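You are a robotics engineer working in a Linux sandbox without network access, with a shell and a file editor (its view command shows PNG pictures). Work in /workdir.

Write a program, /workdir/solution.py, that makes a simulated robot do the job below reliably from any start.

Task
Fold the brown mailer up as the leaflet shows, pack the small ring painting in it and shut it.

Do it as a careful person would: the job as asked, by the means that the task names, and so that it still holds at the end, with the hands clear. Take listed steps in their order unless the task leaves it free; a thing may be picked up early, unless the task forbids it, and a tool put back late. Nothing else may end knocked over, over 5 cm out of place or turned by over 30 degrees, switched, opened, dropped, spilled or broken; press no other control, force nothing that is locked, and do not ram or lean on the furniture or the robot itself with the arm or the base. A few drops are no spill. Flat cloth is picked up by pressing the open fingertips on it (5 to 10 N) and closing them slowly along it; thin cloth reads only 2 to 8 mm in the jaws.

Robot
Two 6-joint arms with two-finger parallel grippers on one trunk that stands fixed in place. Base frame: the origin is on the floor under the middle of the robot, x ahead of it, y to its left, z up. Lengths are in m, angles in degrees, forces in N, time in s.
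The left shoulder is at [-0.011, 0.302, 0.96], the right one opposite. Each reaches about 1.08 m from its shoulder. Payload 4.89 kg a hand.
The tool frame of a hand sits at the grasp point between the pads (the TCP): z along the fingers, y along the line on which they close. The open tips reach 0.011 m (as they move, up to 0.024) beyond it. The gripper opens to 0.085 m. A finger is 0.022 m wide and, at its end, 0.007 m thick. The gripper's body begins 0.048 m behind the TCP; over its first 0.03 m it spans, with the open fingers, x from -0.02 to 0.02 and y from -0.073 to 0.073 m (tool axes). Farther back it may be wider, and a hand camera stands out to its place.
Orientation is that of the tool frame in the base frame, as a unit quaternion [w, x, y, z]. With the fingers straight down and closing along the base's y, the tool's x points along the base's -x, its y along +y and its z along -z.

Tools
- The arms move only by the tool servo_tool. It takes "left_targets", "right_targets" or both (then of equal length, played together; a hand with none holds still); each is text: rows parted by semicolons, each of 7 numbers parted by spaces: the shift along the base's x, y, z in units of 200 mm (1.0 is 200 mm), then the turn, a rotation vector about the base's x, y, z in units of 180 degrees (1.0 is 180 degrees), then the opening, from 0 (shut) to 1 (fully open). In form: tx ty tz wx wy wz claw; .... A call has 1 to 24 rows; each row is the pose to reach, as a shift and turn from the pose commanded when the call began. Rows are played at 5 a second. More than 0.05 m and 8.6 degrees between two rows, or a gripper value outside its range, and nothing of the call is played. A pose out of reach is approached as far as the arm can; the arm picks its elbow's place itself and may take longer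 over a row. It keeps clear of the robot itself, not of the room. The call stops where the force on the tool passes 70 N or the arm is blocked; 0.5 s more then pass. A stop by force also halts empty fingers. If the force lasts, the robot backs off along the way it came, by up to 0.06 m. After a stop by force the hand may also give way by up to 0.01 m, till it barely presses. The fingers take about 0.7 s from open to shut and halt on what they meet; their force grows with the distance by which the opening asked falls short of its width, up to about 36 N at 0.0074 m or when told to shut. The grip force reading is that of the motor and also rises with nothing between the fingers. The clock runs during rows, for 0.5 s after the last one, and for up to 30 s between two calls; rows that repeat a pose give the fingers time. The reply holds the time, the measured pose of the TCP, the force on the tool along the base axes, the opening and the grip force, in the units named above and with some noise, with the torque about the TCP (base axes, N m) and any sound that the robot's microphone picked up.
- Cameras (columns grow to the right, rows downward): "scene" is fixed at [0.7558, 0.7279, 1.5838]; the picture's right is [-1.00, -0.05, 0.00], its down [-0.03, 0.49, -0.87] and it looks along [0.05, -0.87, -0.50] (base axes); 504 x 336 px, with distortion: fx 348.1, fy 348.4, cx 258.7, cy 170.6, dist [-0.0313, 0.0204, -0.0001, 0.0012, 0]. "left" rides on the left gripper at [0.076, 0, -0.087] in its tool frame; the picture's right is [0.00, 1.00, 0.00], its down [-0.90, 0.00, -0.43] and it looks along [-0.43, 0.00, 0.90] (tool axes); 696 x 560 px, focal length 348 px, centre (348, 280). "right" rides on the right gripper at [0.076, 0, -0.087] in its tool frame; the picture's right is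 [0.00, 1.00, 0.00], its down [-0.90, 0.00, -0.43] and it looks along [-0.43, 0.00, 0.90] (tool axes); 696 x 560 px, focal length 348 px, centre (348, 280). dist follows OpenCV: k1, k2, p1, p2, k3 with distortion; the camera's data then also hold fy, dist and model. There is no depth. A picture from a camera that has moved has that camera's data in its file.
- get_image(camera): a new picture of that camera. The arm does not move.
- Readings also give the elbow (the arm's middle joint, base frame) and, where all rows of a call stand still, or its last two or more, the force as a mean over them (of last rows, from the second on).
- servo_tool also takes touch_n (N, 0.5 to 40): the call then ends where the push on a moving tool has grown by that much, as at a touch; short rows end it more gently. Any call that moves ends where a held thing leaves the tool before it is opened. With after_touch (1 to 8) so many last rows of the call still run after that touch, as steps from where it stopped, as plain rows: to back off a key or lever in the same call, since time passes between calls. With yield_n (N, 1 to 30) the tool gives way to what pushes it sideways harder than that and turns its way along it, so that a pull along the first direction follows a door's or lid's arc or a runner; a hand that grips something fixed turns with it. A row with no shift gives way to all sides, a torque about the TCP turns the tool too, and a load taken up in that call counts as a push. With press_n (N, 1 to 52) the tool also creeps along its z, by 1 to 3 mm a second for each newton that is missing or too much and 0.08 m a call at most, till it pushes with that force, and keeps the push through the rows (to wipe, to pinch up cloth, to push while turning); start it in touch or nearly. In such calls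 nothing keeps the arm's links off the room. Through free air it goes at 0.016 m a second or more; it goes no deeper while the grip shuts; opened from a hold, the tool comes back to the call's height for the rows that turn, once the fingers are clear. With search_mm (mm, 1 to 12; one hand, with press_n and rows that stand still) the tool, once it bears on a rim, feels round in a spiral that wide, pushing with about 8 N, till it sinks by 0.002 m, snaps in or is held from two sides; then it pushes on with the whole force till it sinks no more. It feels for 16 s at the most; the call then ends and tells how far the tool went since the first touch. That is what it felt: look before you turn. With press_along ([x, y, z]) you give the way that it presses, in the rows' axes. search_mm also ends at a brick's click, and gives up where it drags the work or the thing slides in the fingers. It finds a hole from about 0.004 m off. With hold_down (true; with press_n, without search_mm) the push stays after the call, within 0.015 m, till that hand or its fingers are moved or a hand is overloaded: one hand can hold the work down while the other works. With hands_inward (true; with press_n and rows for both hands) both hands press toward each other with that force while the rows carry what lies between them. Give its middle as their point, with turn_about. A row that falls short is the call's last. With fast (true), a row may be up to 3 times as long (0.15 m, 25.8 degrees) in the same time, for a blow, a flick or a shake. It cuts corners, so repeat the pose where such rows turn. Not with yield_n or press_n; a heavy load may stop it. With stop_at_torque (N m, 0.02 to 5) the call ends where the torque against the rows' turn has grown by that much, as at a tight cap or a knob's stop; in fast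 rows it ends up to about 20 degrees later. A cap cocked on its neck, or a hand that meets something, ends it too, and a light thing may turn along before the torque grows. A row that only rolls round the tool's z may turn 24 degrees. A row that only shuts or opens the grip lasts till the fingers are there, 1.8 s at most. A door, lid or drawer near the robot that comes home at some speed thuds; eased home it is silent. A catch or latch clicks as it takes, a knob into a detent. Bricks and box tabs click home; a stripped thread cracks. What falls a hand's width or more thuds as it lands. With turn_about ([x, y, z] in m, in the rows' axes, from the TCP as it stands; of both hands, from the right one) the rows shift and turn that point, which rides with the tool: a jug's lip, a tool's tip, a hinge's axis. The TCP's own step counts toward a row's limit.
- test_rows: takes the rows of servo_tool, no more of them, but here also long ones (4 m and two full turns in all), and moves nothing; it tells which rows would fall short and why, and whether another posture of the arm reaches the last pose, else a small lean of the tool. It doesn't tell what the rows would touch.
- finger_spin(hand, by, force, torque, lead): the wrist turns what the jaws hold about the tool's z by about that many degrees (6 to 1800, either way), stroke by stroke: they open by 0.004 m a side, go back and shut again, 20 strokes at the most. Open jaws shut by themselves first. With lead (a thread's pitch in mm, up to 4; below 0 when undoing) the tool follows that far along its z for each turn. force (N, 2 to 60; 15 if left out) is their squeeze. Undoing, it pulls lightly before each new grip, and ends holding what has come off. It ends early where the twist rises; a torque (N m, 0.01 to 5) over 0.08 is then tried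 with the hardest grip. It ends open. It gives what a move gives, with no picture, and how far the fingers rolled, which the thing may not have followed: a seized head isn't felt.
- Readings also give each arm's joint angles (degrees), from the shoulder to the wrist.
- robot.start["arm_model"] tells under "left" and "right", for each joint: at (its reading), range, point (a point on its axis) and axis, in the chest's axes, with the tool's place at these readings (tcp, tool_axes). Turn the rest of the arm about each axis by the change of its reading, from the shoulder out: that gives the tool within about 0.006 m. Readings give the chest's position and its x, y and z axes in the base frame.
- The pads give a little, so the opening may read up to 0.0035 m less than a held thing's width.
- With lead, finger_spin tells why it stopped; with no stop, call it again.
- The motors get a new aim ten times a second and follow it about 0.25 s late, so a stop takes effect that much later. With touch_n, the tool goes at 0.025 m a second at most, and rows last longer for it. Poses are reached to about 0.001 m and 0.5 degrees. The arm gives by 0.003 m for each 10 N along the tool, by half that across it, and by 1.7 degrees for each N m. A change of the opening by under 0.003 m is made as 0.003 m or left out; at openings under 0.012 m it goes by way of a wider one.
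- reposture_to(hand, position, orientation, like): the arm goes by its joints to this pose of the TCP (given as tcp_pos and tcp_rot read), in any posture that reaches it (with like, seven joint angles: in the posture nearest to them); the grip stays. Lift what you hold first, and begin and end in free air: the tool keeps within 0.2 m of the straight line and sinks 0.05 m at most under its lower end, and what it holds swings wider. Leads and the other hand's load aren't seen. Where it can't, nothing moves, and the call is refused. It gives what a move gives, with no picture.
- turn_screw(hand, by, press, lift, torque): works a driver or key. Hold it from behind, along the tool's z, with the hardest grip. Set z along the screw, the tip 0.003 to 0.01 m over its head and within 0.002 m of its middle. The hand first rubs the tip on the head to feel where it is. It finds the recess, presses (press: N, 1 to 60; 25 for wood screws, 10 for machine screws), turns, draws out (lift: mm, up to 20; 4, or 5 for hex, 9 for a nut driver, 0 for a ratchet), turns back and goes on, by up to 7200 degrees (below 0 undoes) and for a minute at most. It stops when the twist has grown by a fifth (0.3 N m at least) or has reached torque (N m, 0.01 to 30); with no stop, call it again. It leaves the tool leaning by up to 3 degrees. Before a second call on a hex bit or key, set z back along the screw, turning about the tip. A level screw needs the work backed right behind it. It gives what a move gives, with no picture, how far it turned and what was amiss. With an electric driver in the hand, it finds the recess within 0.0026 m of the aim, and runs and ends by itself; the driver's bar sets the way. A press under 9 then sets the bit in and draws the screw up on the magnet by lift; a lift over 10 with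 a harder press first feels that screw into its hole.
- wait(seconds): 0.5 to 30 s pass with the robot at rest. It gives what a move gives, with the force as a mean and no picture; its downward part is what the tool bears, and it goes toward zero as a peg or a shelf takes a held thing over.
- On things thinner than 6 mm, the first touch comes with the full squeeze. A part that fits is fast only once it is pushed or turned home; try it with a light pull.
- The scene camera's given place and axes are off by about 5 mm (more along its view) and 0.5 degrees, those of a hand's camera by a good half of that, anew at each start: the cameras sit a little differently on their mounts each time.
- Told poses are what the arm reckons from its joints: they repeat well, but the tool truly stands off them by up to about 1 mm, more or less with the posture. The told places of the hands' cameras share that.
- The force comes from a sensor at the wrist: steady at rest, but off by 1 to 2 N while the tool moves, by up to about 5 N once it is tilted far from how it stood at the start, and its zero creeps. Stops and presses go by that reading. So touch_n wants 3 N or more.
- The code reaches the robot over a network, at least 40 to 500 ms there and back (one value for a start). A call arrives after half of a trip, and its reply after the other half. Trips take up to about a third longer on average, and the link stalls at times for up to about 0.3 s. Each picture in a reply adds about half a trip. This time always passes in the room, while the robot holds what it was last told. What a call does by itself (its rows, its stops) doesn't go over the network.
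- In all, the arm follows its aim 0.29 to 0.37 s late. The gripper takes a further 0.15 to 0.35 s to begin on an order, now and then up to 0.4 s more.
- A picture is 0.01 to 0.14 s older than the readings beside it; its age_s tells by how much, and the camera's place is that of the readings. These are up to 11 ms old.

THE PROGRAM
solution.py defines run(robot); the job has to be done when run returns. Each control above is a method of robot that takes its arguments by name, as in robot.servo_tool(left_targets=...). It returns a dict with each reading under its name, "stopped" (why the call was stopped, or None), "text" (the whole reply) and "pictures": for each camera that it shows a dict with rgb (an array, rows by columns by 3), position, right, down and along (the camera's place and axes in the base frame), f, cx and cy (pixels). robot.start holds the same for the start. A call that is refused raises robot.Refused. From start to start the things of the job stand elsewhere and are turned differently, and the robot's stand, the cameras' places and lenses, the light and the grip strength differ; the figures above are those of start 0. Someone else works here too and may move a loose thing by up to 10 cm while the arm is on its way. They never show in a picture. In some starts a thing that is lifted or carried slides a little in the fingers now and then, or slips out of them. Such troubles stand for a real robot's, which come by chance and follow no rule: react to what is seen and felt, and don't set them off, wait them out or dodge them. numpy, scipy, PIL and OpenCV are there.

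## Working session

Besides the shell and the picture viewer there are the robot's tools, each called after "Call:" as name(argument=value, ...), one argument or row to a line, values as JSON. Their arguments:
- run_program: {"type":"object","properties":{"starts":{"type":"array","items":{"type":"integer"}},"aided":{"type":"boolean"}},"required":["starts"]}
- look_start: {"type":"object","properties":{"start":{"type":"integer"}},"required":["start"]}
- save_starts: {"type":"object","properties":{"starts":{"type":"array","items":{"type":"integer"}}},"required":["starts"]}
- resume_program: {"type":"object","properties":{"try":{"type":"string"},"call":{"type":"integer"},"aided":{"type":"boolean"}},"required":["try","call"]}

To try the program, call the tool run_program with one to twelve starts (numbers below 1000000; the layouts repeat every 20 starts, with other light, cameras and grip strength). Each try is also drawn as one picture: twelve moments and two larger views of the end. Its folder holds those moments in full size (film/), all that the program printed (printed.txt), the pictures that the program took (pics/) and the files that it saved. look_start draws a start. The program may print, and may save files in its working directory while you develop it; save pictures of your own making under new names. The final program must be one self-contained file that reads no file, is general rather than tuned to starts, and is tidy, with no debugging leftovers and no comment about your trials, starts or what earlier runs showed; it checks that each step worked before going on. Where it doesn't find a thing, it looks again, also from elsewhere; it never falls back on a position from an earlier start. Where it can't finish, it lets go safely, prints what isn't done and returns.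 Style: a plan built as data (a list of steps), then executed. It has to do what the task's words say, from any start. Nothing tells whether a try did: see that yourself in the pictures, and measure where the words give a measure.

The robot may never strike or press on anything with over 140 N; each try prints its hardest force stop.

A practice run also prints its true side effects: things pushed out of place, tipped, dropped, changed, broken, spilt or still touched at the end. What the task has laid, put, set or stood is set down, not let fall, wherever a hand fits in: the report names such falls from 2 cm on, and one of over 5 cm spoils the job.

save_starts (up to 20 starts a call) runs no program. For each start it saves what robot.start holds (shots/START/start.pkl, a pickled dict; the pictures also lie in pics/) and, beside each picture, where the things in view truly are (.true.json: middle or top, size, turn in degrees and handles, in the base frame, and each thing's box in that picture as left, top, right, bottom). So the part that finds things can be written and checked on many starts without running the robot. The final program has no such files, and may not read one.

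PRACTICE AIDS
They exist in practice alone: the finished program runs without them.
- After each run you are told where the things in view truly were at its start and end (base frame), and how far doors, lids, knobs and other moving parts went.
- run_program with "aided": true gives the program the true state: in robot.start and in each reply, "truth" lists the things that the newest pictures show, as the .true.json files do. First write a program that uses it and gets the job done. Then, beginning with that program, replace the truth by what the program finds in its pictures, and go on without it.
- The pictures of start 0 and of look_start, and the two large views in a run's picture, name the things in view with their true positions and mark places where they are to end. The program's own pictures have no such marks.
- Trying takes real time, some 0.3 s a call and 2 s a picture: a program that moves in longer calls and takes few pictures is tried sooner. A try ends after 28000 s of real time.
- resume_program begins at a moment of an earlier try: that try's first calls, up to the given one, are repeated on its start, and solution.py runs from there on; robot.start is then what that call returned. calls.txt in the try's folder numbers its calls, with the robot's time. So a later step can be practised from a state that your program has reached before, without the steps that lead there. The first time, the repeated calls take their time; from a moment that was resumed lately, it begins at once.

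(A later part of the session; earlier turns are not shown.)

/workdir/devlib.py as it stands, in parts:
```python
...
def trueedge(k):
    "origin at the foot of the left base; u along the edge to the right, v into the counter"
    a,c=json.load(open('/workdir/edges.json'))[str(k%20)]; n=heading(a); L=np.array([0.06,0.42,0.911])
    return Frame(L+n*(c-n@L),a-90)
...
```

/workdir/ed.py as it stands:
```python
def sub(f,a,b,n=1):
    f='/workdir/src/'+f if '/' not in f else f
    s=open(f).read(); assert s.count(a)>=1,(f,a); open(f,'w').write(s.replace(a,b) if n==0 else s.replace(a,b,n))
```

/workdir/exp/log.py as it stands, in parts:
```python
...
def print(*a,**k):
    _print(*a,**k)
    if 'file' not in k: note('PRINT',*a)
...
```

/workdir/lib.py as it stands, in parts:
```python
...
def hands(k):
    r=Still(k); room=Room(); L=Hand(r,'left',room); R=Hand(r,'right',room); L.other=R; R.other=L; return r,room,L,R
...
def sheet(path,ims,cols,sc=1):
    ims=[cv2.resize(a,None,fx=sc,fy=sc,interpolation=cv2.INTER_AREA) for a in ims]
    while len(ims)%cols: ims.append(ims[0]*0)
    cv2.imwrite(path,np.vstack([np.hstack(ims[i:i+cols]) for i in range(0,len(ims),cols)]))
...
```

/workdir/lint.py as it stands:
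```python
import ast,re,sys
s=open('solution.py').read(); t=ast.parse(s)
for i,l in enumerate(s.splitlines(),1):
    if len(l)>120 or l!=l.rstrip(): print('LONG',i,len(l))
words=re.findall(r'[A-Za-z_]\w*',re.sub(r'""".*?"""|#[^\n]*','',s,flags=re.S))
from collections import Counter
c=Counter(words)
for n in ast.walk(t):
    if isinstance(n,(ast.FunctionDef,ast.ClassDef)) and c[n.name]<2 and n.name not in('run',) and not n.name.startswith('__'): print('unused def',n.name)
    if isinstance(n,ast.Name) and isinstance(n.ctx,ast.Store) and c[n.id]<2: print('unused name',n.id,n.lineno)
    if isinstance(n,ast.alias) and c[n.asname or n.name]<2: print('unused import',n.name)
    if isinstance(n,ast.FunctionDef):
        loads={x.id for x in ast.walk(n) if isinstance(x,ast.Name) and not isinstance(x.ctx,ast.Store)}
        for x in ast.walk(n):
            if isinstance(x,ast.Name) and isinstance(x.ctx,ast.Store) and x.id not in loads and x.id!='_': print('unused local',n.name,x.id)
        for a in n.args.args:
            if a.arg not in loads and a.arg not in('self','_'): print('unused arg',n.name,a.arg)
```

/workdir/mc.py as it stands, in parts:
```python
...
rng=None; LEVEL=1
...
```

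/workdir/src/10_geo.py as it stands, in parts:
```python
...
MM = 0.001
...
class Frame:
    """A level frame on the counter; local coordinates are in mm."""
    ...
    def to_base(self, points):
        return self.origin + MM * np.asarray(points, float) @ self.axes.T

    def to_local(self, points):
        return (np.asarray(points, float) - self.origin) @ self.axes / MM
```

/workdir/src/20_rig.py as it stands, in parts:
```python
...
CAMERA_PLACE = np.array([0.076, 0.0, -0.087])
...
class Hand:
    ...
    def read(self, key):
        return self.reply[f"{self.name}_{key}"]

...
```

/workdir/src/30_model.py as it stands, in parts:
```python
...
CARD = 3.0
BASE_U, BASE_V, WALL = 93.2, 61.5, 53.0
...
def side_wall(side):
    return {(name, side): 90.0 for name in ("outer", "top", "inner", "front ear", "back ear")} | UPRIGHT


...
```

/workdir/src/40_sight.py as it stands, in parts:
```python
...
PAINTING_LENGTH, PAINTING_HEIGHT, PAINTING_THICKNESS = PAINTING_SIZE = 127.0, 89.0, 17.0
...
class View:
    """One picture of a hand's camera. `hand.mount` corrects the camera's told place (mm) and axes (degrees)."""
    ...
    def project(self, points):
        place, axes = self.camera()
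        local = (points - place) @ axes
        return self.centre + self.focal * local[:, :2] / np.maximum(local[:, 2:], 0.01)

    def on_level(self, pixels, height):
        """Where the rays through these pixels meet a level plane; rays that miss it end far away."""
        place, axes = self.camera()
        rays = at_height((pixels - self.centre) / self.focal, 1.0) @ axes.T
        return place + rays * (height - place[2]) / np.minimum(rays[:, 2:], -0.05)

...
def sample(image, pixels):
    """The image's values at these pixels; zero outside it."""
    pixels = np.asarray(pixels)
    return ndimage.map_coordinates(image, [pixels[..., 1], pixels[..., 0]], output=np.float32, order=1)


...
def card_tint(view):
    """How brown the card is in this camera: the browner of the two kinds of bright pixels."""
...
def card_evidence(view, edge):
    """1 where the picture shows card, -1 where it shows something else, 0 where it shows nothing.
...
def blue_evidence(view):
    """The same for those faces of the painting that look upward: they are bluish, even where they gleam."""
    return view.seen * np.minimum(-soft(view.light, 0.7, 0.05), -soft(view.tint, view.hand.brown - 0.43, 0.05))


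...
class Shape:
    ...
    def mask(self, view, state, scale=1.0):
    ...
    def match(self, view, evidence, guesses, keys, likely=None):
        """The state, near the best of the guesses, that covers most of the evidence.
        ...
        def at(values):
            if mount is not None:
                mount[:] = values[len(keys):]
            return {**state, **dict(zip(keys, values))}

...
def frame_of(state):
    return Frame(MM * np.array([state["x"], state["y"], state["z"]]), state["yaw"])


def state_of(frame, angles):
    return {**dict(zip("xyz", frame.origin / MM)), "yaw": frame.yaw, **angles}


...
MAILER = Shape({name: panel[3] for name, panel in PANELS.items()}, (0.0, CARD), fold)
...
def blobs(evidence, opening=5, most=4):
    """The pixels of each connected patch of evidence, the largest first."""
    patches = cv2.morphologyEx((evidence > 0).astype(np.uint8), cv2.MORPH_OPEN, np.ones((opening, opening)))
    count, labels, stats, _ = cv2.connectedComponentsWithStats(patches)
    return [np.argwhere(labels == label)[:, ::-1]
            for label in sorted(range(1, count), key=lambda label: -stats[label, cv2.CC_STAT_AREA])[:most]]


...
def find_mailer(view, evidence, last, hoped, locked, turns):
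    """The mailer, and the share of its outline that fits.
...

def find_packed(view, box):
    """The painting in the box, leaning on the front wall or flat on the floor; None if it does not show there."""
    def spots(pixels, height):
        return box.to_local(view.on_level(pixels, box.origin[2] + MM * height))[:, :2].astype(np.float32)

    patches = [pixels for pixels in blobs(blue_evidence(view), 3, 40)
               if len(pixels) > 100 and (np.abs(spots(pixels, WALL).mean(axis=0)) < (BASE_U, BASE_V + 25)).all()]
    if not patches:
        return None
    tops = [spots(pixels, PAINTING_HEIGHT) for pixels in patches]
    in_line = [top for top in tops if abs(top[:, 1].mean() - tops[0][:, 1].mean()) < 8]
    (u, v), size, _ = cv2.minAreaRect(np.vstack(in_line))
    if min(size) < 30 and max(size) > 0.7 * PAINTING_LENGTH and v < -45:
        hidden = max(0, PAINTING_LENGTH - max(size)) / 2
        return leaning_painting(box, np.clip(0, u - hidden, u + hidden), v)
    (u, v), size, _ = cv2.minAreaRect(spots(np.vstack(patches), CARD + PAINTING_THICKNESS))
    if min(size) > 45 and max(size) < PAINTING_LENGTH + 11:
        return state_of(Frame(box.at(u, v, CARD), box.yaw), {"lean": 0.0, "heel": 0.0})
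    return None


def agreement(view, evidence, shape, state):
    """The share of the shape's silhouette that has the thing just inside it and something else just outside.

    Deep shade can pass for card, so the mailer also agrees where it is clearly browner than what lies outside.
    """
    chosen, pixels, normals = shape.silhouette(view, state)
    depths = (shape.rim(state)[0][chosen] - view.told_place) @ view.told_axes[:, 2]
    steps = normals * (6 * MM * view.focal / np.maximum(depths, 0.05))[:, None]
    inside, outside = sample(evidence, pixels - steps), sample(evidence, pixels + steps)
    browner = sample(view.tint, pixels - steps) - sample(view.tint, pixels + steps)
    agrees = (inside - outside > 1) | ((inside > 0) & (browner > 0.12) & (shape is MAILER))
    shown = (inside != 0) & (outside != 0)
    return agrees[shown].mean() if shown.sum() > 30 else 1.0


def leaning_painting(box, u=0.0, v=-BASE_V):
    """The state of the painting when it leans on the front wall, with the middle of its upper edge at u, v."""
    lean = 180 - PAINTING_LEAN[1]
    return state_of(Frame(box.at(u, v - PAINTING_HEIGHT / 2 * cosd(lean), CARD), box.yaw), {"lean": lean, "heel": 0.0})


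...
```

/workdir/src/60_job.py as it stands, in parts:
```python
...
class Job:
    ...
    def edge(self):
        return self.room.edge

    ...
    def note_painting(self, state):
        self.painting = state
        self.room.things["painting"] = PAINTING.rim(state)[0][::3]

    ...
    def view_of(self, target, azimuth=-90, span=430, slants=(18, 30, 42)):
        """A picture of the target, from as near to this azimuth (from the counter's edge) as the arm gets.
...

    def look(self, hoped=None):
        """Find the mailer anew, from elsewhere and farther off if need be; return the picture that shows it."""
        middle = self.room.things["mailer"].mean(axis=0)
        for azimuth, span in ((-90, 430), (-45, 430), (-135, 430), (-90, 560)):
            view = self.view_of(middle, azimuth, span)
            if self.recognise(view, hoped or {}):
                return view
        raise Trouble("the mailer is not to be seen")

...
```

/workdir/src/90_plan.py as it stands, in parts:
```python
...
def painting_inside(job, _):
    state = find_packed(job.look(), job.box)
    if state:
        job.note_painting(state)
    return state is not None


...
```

```bash
cd /workdir && cat > pk_data.py <<'EOF'
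from lib import *
import sys, json, os
from multiprocessing import Pool
def hand_at(k, cam, width=85):
    r,room,L,R=hands(k%20)
    right,along=np.array(cam['right']),np.array(cam['along']); down=np.array(cam['down'])
    A=np.column_stack([right,down,along]); T=np.array([[0,1,0],[-0.9026,0,-0.4305],[-0.4305,0,0.9026]]).T
    axes=Rotation.from_matrix(A@T.T).as_matrix(); pos=np.array(cam['position'])-axes@CAMERA_PLACE
    x,y,z,w=Rotation.from_matrix(axes).as_quat()
    R.reply={**{a:b for a,b in R.reply.items() if a!='pictures'},'right_tcp_pos':pos,'right_tcp_rot':[w,x,y,z],'right_gripper_width':width*MM}
    return R
def load(k,f,brown=None):
    cam=json.load(open(f[:-4]+'.json')); cam['rgb']=cv2.imread(f)[...,::-1]
    h=hand_at(k,cam); h.brown=brown; v=View(cam,h); v.rgb=cam['rgb']; return v
def one(d):
    k=int(d.split('start')[1]); fs=sorted(glob.glob(d+'/pics/*_right.png')); out=[]
    brown=card_tint(load(k,fs[0])); edge=trueedge(k)
    lock=side_wall(1)|side_wall(-1)
    for f in fs[28:-6 if len(fs)>45 else None]:
        v=load(k,f,brown)
        # vantage pictures have the fingers wide open
        if v.light[400:470,300:400].mean()<0.2 or v.told_place[2]<1.25: continue
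        ev=card_evidence(v,edge); best=(0,None)
        spot=v.on_level(np.array([[348.,235.]]),0.95)[0]/MM
        gs=[{**lock,'lid':0.,'z':edge.origin[2]/MM,'x':spot[0],'y':spot[1],'yaw':y} for y in range(0,360,15)]
        st=MAILER.match(v,ev,gs,('x','y','yaw'))
        for dy in (0,180):
            s,sh=find_mailer(v,ev,{**st,'yaw':st['yaw']+dy},{},lock,(-15,0,15))
            if sh>best[0]: best=(sh,s)
        if best[0]>0.5: out.append(dict(k=k,f=f,brown=brown,state=best[1],share=best[0]))
    return out
if __name__=='__main__':
    ds=sorted(sum([glob.glob(f'runs/{r}_start*') for r in sys.argv[2:]],[]))
    with Pool(2) as p: res=sum(p.map(one,ds,1),[])
    pickle.dump(res,open(sys.argv[1],'wb')); print(len(res))
EOF
export OMP_NUM_THREADS=1 OPENBLAS_NUM_THREADS=1; time ./py pk_data.py pk1.pkl 141 142 151 152
```

```text
321
real	2m21.625s
user	4m31.983s
sys	0m4.532s
```

```bash
cd /workdir && cat > pk_show.py <<'EOF'
from pk_data import *
def crop(v,box,img,size=130):
    g=np.array([[-110,-100],[110,-100],[110,100],[-110,100]],float)
    px=v.project(box.to_base(np.c_[g,np.full(4,30.)])).astype(np.float32)
    H=cv2.getPerspectiveTransform(px,np.float32([[0,size],[size,size],[size,0],[0,0]]))
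    return cv2.warpPerspective(np.ascontiguousarray(img),H,(size,size))
def verdict(s): return '-' if s is None else 'F' if s['lean']<45 else 'L'
if __name__=='__main__':
    data=pickle.load(open('pk1.pkl','rb')); rows={}
    for e in data:
        v=load(e['k'],e['f'],e['brown']); rows.setdefault(e['k'],[]).append(verdict(find_packed(v,frame_of(e['state']))))
    for k,r in rows.items(): print(k,''.join(r),end='   ')
    ims=[]
    for e in data:
        if e['k'] in (812,814):
            v=load(e['k'],e['f'],e['brown']); b=frame_of(e['state']); ev=blue_evidence(v)
            a=crop(v,b,np.clip(v.rgb[...,::-1]*1.6,0,255).astype(np.uint8),180); c=crop(v,b,np.dstack([(ev*127+128).astype(np.uint8)]*3),180)
            cv2.putText(a,f"{e['k']} {e['f'][-13:-10]} {verdict(find_packed(v,b))}",(2,12),0,0.45,(0,0,255),1); ims.append(np.vstack([a,c]))
    sheet('v/pk.png',ims,7)
EOF
./py pk_show.py
```

```text
620 -LFFFF   621 ---LFFFF   623 --LFFFF   626 ---LFFFF   627 ----LFFFF   629 ---LFFFF   630 --LFFFF   632 ---LFFFF   637 -LFFFF   639 -----LFFFF   649 ---LFFFF   669 ---LFFFF   702 ----LFF   704 ----LFFFF   705 ---LFFFF   708 --LFFF   711 --LFFFF   713 -----LLLLL   714 ---LFFFF   715 ---LFFFF   716 ---LFFFF   718 --LFFFF   800 --LFFFF   801 --LFFFF   802 ---LFFFF   803 ---LFFF   808 --LFFFF   809 ---LFFF   810 --LFFFF   811 --LFFF   813 --LFFFF   816 --LFFFF   804 ----LFFFF   805 ---LFFFF   806 --LFFFF   807 ---LFFFF   812 ---L--FFFF   814 ---L-----   815 -LFFFF   817 --LFFFF   818 --LFFF   819 -----LFFFF   
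```

View /workdir/v/pk.png

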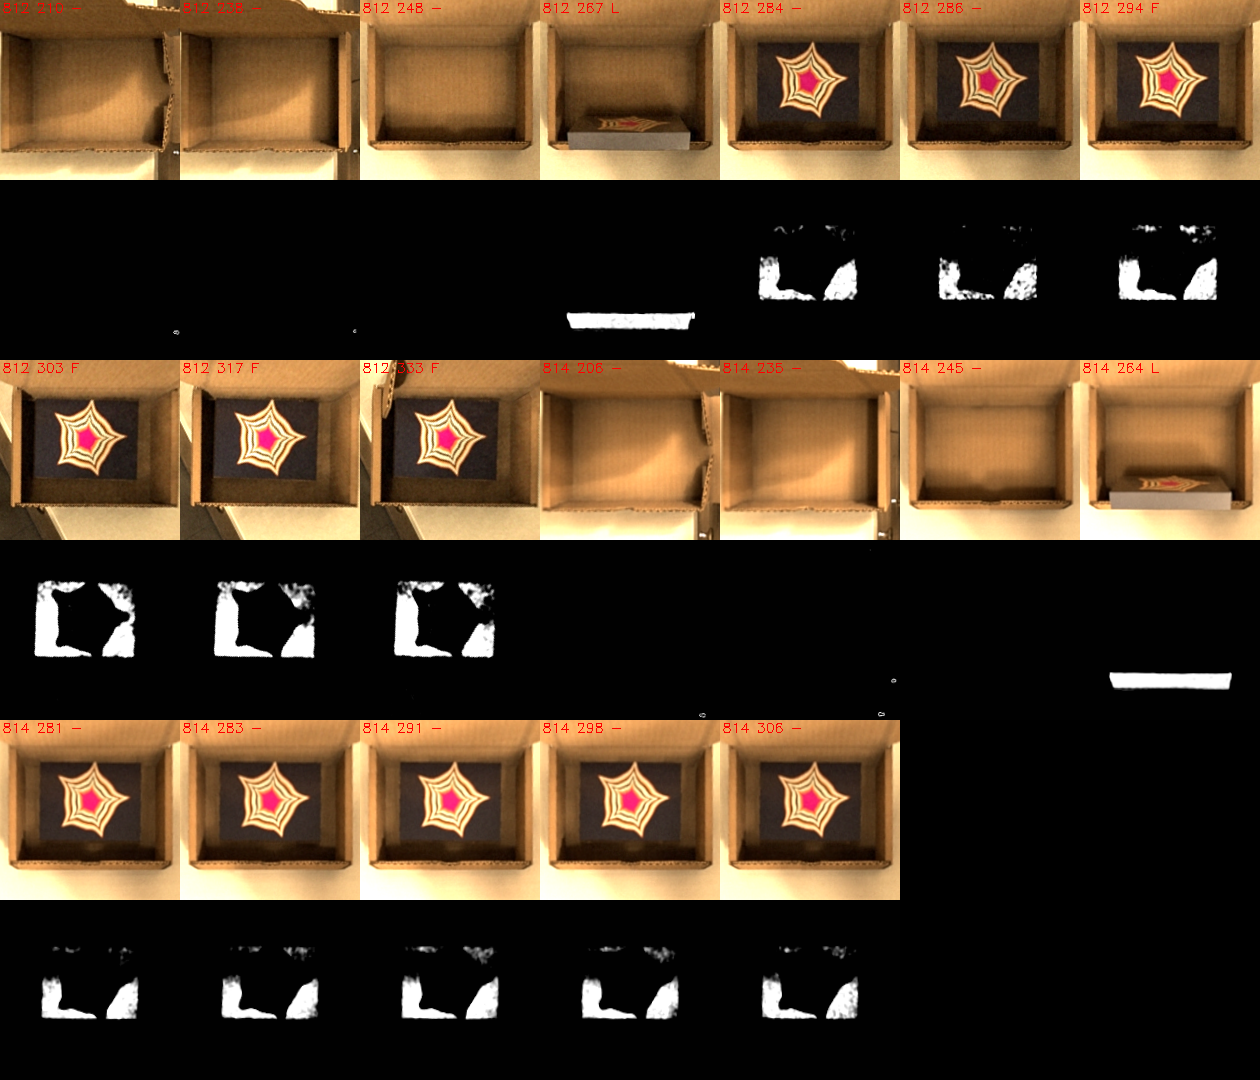

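```bash
cd /workdir && cat > pk_stat.py <<'EOF'
from pk_show import *
data=pickle.load(open('pk1.pkl','rb')); seenL={}; rows=[]
for e in data:
    v=load(e['k'],e['f'],e['brown']); b=frame_of(e['state']); vd=verdict(find_packed(v,b))
    if vd=='L': seenL[e['k']]=1
    lab='L' if vd=='L' else 'F' if e['k'] in seenL else '-'
    e['label']=lab
    U,V=np.meshgrid(np.arange(-85,86,2.),np.arange(-60,61,2.)); P=b.to_base(np.c_[U.ravel(),V.ravel(),np.full(U.size,19.)]); px=v.project(P)
    t=(sample(v.tint,px)-e['brown']).reshape(U.shape); l=sample(v.light,px).reshape(U.shape)
    m=MAILER.mask(v,e['state'])>0
    ref=np.median(v.tint[m&v.seen])-e['brown']
    core=np.abs(U)<60
    rows.append((lab,e['k'],e['f'][-13:-10],ref,np.percentile(t[core&(V>15)&(V<45)],15),np.percentile(t[core&(V<5)&(V>-25)],15),np.percentile(t[core&(np.abs(V)<25)],1),np.median(l[core&(np.abs(V)<25)])))
pickle.dump(data,open('pk1.pkl','wb'))
for lab in '-LF':
    a=np.array([r[3:] for r in rows if r[0]==lab]); print(lab,len(a)); print(np.percentile(a,[0,5,25,50,75,95,100],axis=0).T.round(2))
for r in sorted([r for r in rows if r[0]=='F'],key=lambda r:-r[4])[:16]: print(r[:3],np.round(r[3:],2))
for r in sorted([r for r in rows if r[0]=='-'],key=lambda r:r[6])[:8]: print(r[:3],np.round(r[3:],2))
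EOF
./py pk_stat.py
```

```text
- 115
[[-0.12  0.    0.03  0.07  0.09  0.12  0.14]
 [-0.85 -0.03  0.02  0.04  0.07  0.09  0.11]
 [-0.85 -0.08  0.    0.01  0.02  0.05  0.07]
 [-0.85 -0.31 -0.02 -0.01  0.    0.03  0.06]
 [ 0.33  0.37  0.42  0.45  0.5   0.6   0.66]]
L 46
[[-0.01  0.    0.02  0.03  0.05  0.07  0.08]
 [-0.01  0.    0.02  0.02  0.03  0.05  0.06]
 [-0.02  0.01  0.03  0.05  0.1   0.13  0.16]
 [-0.29 -0.1  -0.01  0.01  0.02  0.04  0.06]
 [ 0.28  0.29  0.33  0.39  0.48  0.5   0.52]]
F 160
[[-0.04 -0.02 -0.01 -0.    0.01  0.04  0.06]
 [-0.66 -0.64 -0.58 -0.53 -0.48 -0.38 -0.31]
 [-0.67 -0.66 -0.65 -0.63 -0.59 -0.52 -0.5 ]
 [-0.75 -0.69 -0.68 -0.67 -0.63 -0.56 -0.52]
 [ 0.12  0.15  0.18  0.22  0.26  0.41  0.5 ]]
('F', 812, '286') [ 0.04 -0.31 -0.5  -0.56  0.16]
('F', 812, '284') [ 0.03 -0.32 -0.53 -0.57  0.17]
('F', 814, '281') [ 0.03 -0.34 -0.51 -0.53  0.19]
('F', 814, '306') [ 0.04 -0.34 -0.5  -0.52  0.19]
('F', 814, '283') [ 0.03 -0.35 -0.51 -0.53  0.19]
('F', 812, '294') [ 0.02 -0.35 -0.53 -0.56  0.17]
('F', 814, '298') [ 0.03 -0.36 -0.51 -0.54  0.19]
('F', 814, '291') [ 0.02 -0.36 -0.52 -0.54  0.2 ]
('F', 714, '283') [ 0.01 -0.38 -0.55 -0.57  0.19]
('F', 803, '284') [ 0.   -0.4  -0.58 -0.62  0.18]
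('F', 669, '364') [ 0.03 -0.4  -0.51 -0.54  0.32]
('F', 669, '351') [ 0.03 -0.41 -0.53 -0.56  0.28]
('F', 805, '285') [-0.01 -0.41 -0.58 -0.61  0.2 ]
('F', 623, '283') [ 0.01 -0.41 -0.57 -0.6   0.26]
('F', 669, '378') [ 0.03 -0.42 -0.52 -0.55  0.29]
('F', 807, '283') [ 0.   -0.42 -0.63 -0.67  0.26]
('-', 713, '241') [ 0.07  0.02  0.01 -0.85  0.59]
('-', 713, '243') [ 0.06 -0.85 -0.85 -0.85  0.58]
('-', 713, '246') [ 0.06 -0.85 -0.85 -0.85  0.56]
('-', 715, '244') [-0.12 -0.16 -0.39 -0.41  0.33]
('-', 702, '252') [-0.06 -0.07 -0.37 -0.4   0.55]
('-', 819, '262') [-0.07 -0.08 -0.3  -0.32  0.62]
('-', 639, '264') [-0.06 -0.07 -0.23 -0.31  0.59]
('-', 621, '211') [ 0.11  0.06 -0.01 -0.03  0.38]
```

```bash
cd /workdir && cat ed.py && python3 - <<'EOF'
import re
p='src/40_sight.py'; s=open(p).read()
a=s.index('def find_packed'); b=s.index('def agreement')
s=s[:a]+'''def over_box(view, box, pixels, height):
    """Where the rays through these pixels pass this height (mm), as u and v of the box."""
    return box.to_local(view.on_level(pixels, box.origin[2] + MM * height))[:, :2].astype(np.float32)


def find_lying(view, box):
    """The painting flat on the box's floor, or None: what is not card in there has its size and covers the middle."""
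    other = view.seen & (view.tint < view.hand.brown - 0.19) & (view.light < 0.7)
    pixels = np.argwhere(ndimage.binary_opening(other, np.ones((3, 3))))[:, ::-1]
    pixels = pixels[(np.abs(over_box(view, box, pixels, WALL)) < (BASE_U - 10, BASE_V - 7)).all(axis=1)]
    spots = over_box(view, box, pixels, CARD + PAINTING_THICKNESS)
    if min((spots[:, 1] > 10).sum(), (spots[:, 1] < 10).sum()) < 60:
        return None
    (u, v), size, _ = cv2.minAreaRect(spots)
    if min(size) > PAINTING_HEIGHT / 2 and 0.7 * PAINTING_LENGTH < max(size) < PAINTING_LENGTH + 13:
        return state_of(Frame(box.at(u, v, CARD), box.yaw), {"lean": 0.0, "heel": 0.0})
    return None


def find_leaning(view, box):
    """The painting leaning on the box's front wall, or None: its upper edge shows as a strip over that wall."""
    tops = [over_box(view, box, pixels, PAINTING_HEIGHT) for pixels in blobs(blue_evidence(view), 3, 40)
            if len(pixels) > 100
            and (np.abs(over_box(view, box, pixels, WALL).mean(axis=0)) < (BASE_U, BASE_V + 25)).all()]
    if not tops:
        return None
    in_line = [top for top in tops if abs(top[:, 1].mean() - tops[0][:, 1].mean()) < 8]
    (u, v), size, _ = cv2.minAreaRect(np.vstack(in_line))
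    if min(size) < 30 and max(size) > 0.7 * PAINTING_LENGTH and v < -45:
        hidden = max(0, PAINTING_LENGTH - max(size)) / 2
        return leaning_painting(box, np.clip(0, u - hidden, u + hidden), v)
    return None


'''+s[b:]
open(p,'w').write(s)
p='src/60_job.py'; s=open(p).read()
s=s.replace('''    def look(self, hoped=None):''','''    def look(self, hoped=None, azimuth=-90):''').replace('''        for azimuth, span in ((-90, 430), (-45, 430), (-135, 430), (-90, 560)):
            view = self.view_of(middle, azimuth, span)''','''        for turn, span in ((0, 430), (45, 430), (-45, 430), (0, 560)):
            view = self.view_of(middle, azimuth + turn, span)''')
open(p,'w').write(s)
p='src/90_plan.py'; s=open(p).read()
s=s.replace('''    state = find_packed(job.look(), job.box)
    if state:
        job.note_painting(state)
    return state is not None
''','''    """The painting shows in the box, from one side or another."""
    for azimuth in (-90, -30):
        view = job.look(azimuth=azimuth)
        state = find_lying(view, job.box) or find_leaning(view, job.box)
        if state:
            job.note_painting(state)
            return True
    return False
''')
open(p,'w').write(s)
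EOF
grep -n "find_packed\|def look\|\.look *=" fake.py devlib.py exp/log.py mc.py
cat > pk_test.py <<'EOF'
from pk_show import *
data=pickle.load(open('pk1.pkl','rb')); rng=np.random.default_rng(0); from collections import Counter
C=Counter(); bad=[]; sizes=[]
for e in data:
    v=load(e['k'],e['f'],e['brown'])
    res=''
    for i in range(7):
        n=rng.normal(size=5)*(i>0); s=e['state']
        b=frame_of({**s,'x':s['x']+1.5*n[0],'y':s['y']+1.5*n[1],'yaw':s['yaw']+n[2]}); v.hand.brown=e['brown']+0.03*n[3]
        res+=verdict(find_lying(v,b) or find_leaning(v,b))
    for r in res: C[e['label'],r]+=1
    if set(res)!={e['label']}: bad.append((e,res,v))
    if e['label']=='F':
        b=frame_of(e['state']); other = v.seen & (v.tint < e['brown'] - 0.19) & (v.light < 0.7)
        px = np.argwhere(ndimage.binary_opening(other, np.ones((3, 3))))[:, ::-1]
        px = px[(np.abs(over_box(v, b, px, WALL)) < (BASE_U - 10, BASE_V - 7)).all(axis=1)]; sp=over_box(v,b,px,19)
        sz=cv2.minAreaRect(sp)[1]; sizes.append((min(sz),max(sz),(sp[:,1]>10).sum(),(sp[:,1]<10).sum()))
print(C); print(np.percentile(sizes,[0,2,10,50,90,98,100],axis=0).T.round())
ims=[]
for e,res,v in bad:
    a=crop(v,frame_of(e['state']),np.clip(v.rgb[...,::-1]*1.4,0,255).astype(np.uint8),180); cv2.putText(a,f"{e['k']} {e['f'][-13:-10]} {e['label']} {res}",(2,12),0,0.42,(0,0,255),1); ims.append(a); print(e['k'],e['f'][-13:-10],e['label'],res,round(e['share'],2))
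if ims: sheet('v/pk.png',ims,7)
EOF
./py pk_test.py
```

```text
def sub(f,a,b,n=1):
    f='/workdir/src/'+f if '/' not in f else f
    s=open(f).read(); assert s.count(a)>=1,(f,a); open(f,'w').write(s.replace(a,b) if n==0 else s.replace(a,b,n))
exp/log.py:97:_find_painting,_find_packed=find_painting,find_packed
exp/log.py:100:def find_packed(*a):
exp/log.py:101:    st=_find_packed(*a); note('  PACKED',_perr(st)); return st
Counter({('F', 'F'): 1120, ('-', '-'): 805, ('L', 'L'): 322})
[[  86.   86.   88.   90.   91.   92.   92.]
 [ 125.  126.  126.  128.  130.  131.  136.]
 [1330. 1450. 1631. 1815. 3226. 3346. 3376.]
 [1860. 1905. 1961. 2070. 3145. 3279. 3372.]]
```

```bash
cd /workdir && python3 - <<'EOF'
from ed import sub
sub('40_sight.py','(spots[:, 1] < 10).sum()) < 60:','(spots[:, 1] < 10).sum()) < 200:')
sub('40_sight.py','max(size) < PAINTING_LENGTH + 13:','max(size) < PAINTING_LENGTH + 15:')
sub('/workdir/exp/log.py','find_painting,find_packed','find_painting,find_lying')
sub('/workdir/exp/log.py','def find_packed(*a)','def find_lying(*a)')
EOF
cat fa.sh; cat src/[1-9]*.py > solution.py && python3 lint.py; time bash fa.sh 2>&1 | grep -c FAIL; cat src/[1-9]*.py > solution.py; cp -r src bak/src_153; cp solution.py bak/solution_153.py; diff bak/solution_151.py solution.py | wc -l
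```

```text
./fakeall.sh | sed 's/; 12:arms [12][0-9] slack [0-9]* counter [0-9]*//; s/; cam.*//; s/7:THING -\?[0-9]*; //; s/; 9:THING \(9\|10\)//; s/8:THING [2-9][0-9]//; s/g[0-9][0-9][0-9]//g; s/room 9//'
0
65
real	7m34.514s
user	14m24.829s
sys	0m0.203s
```

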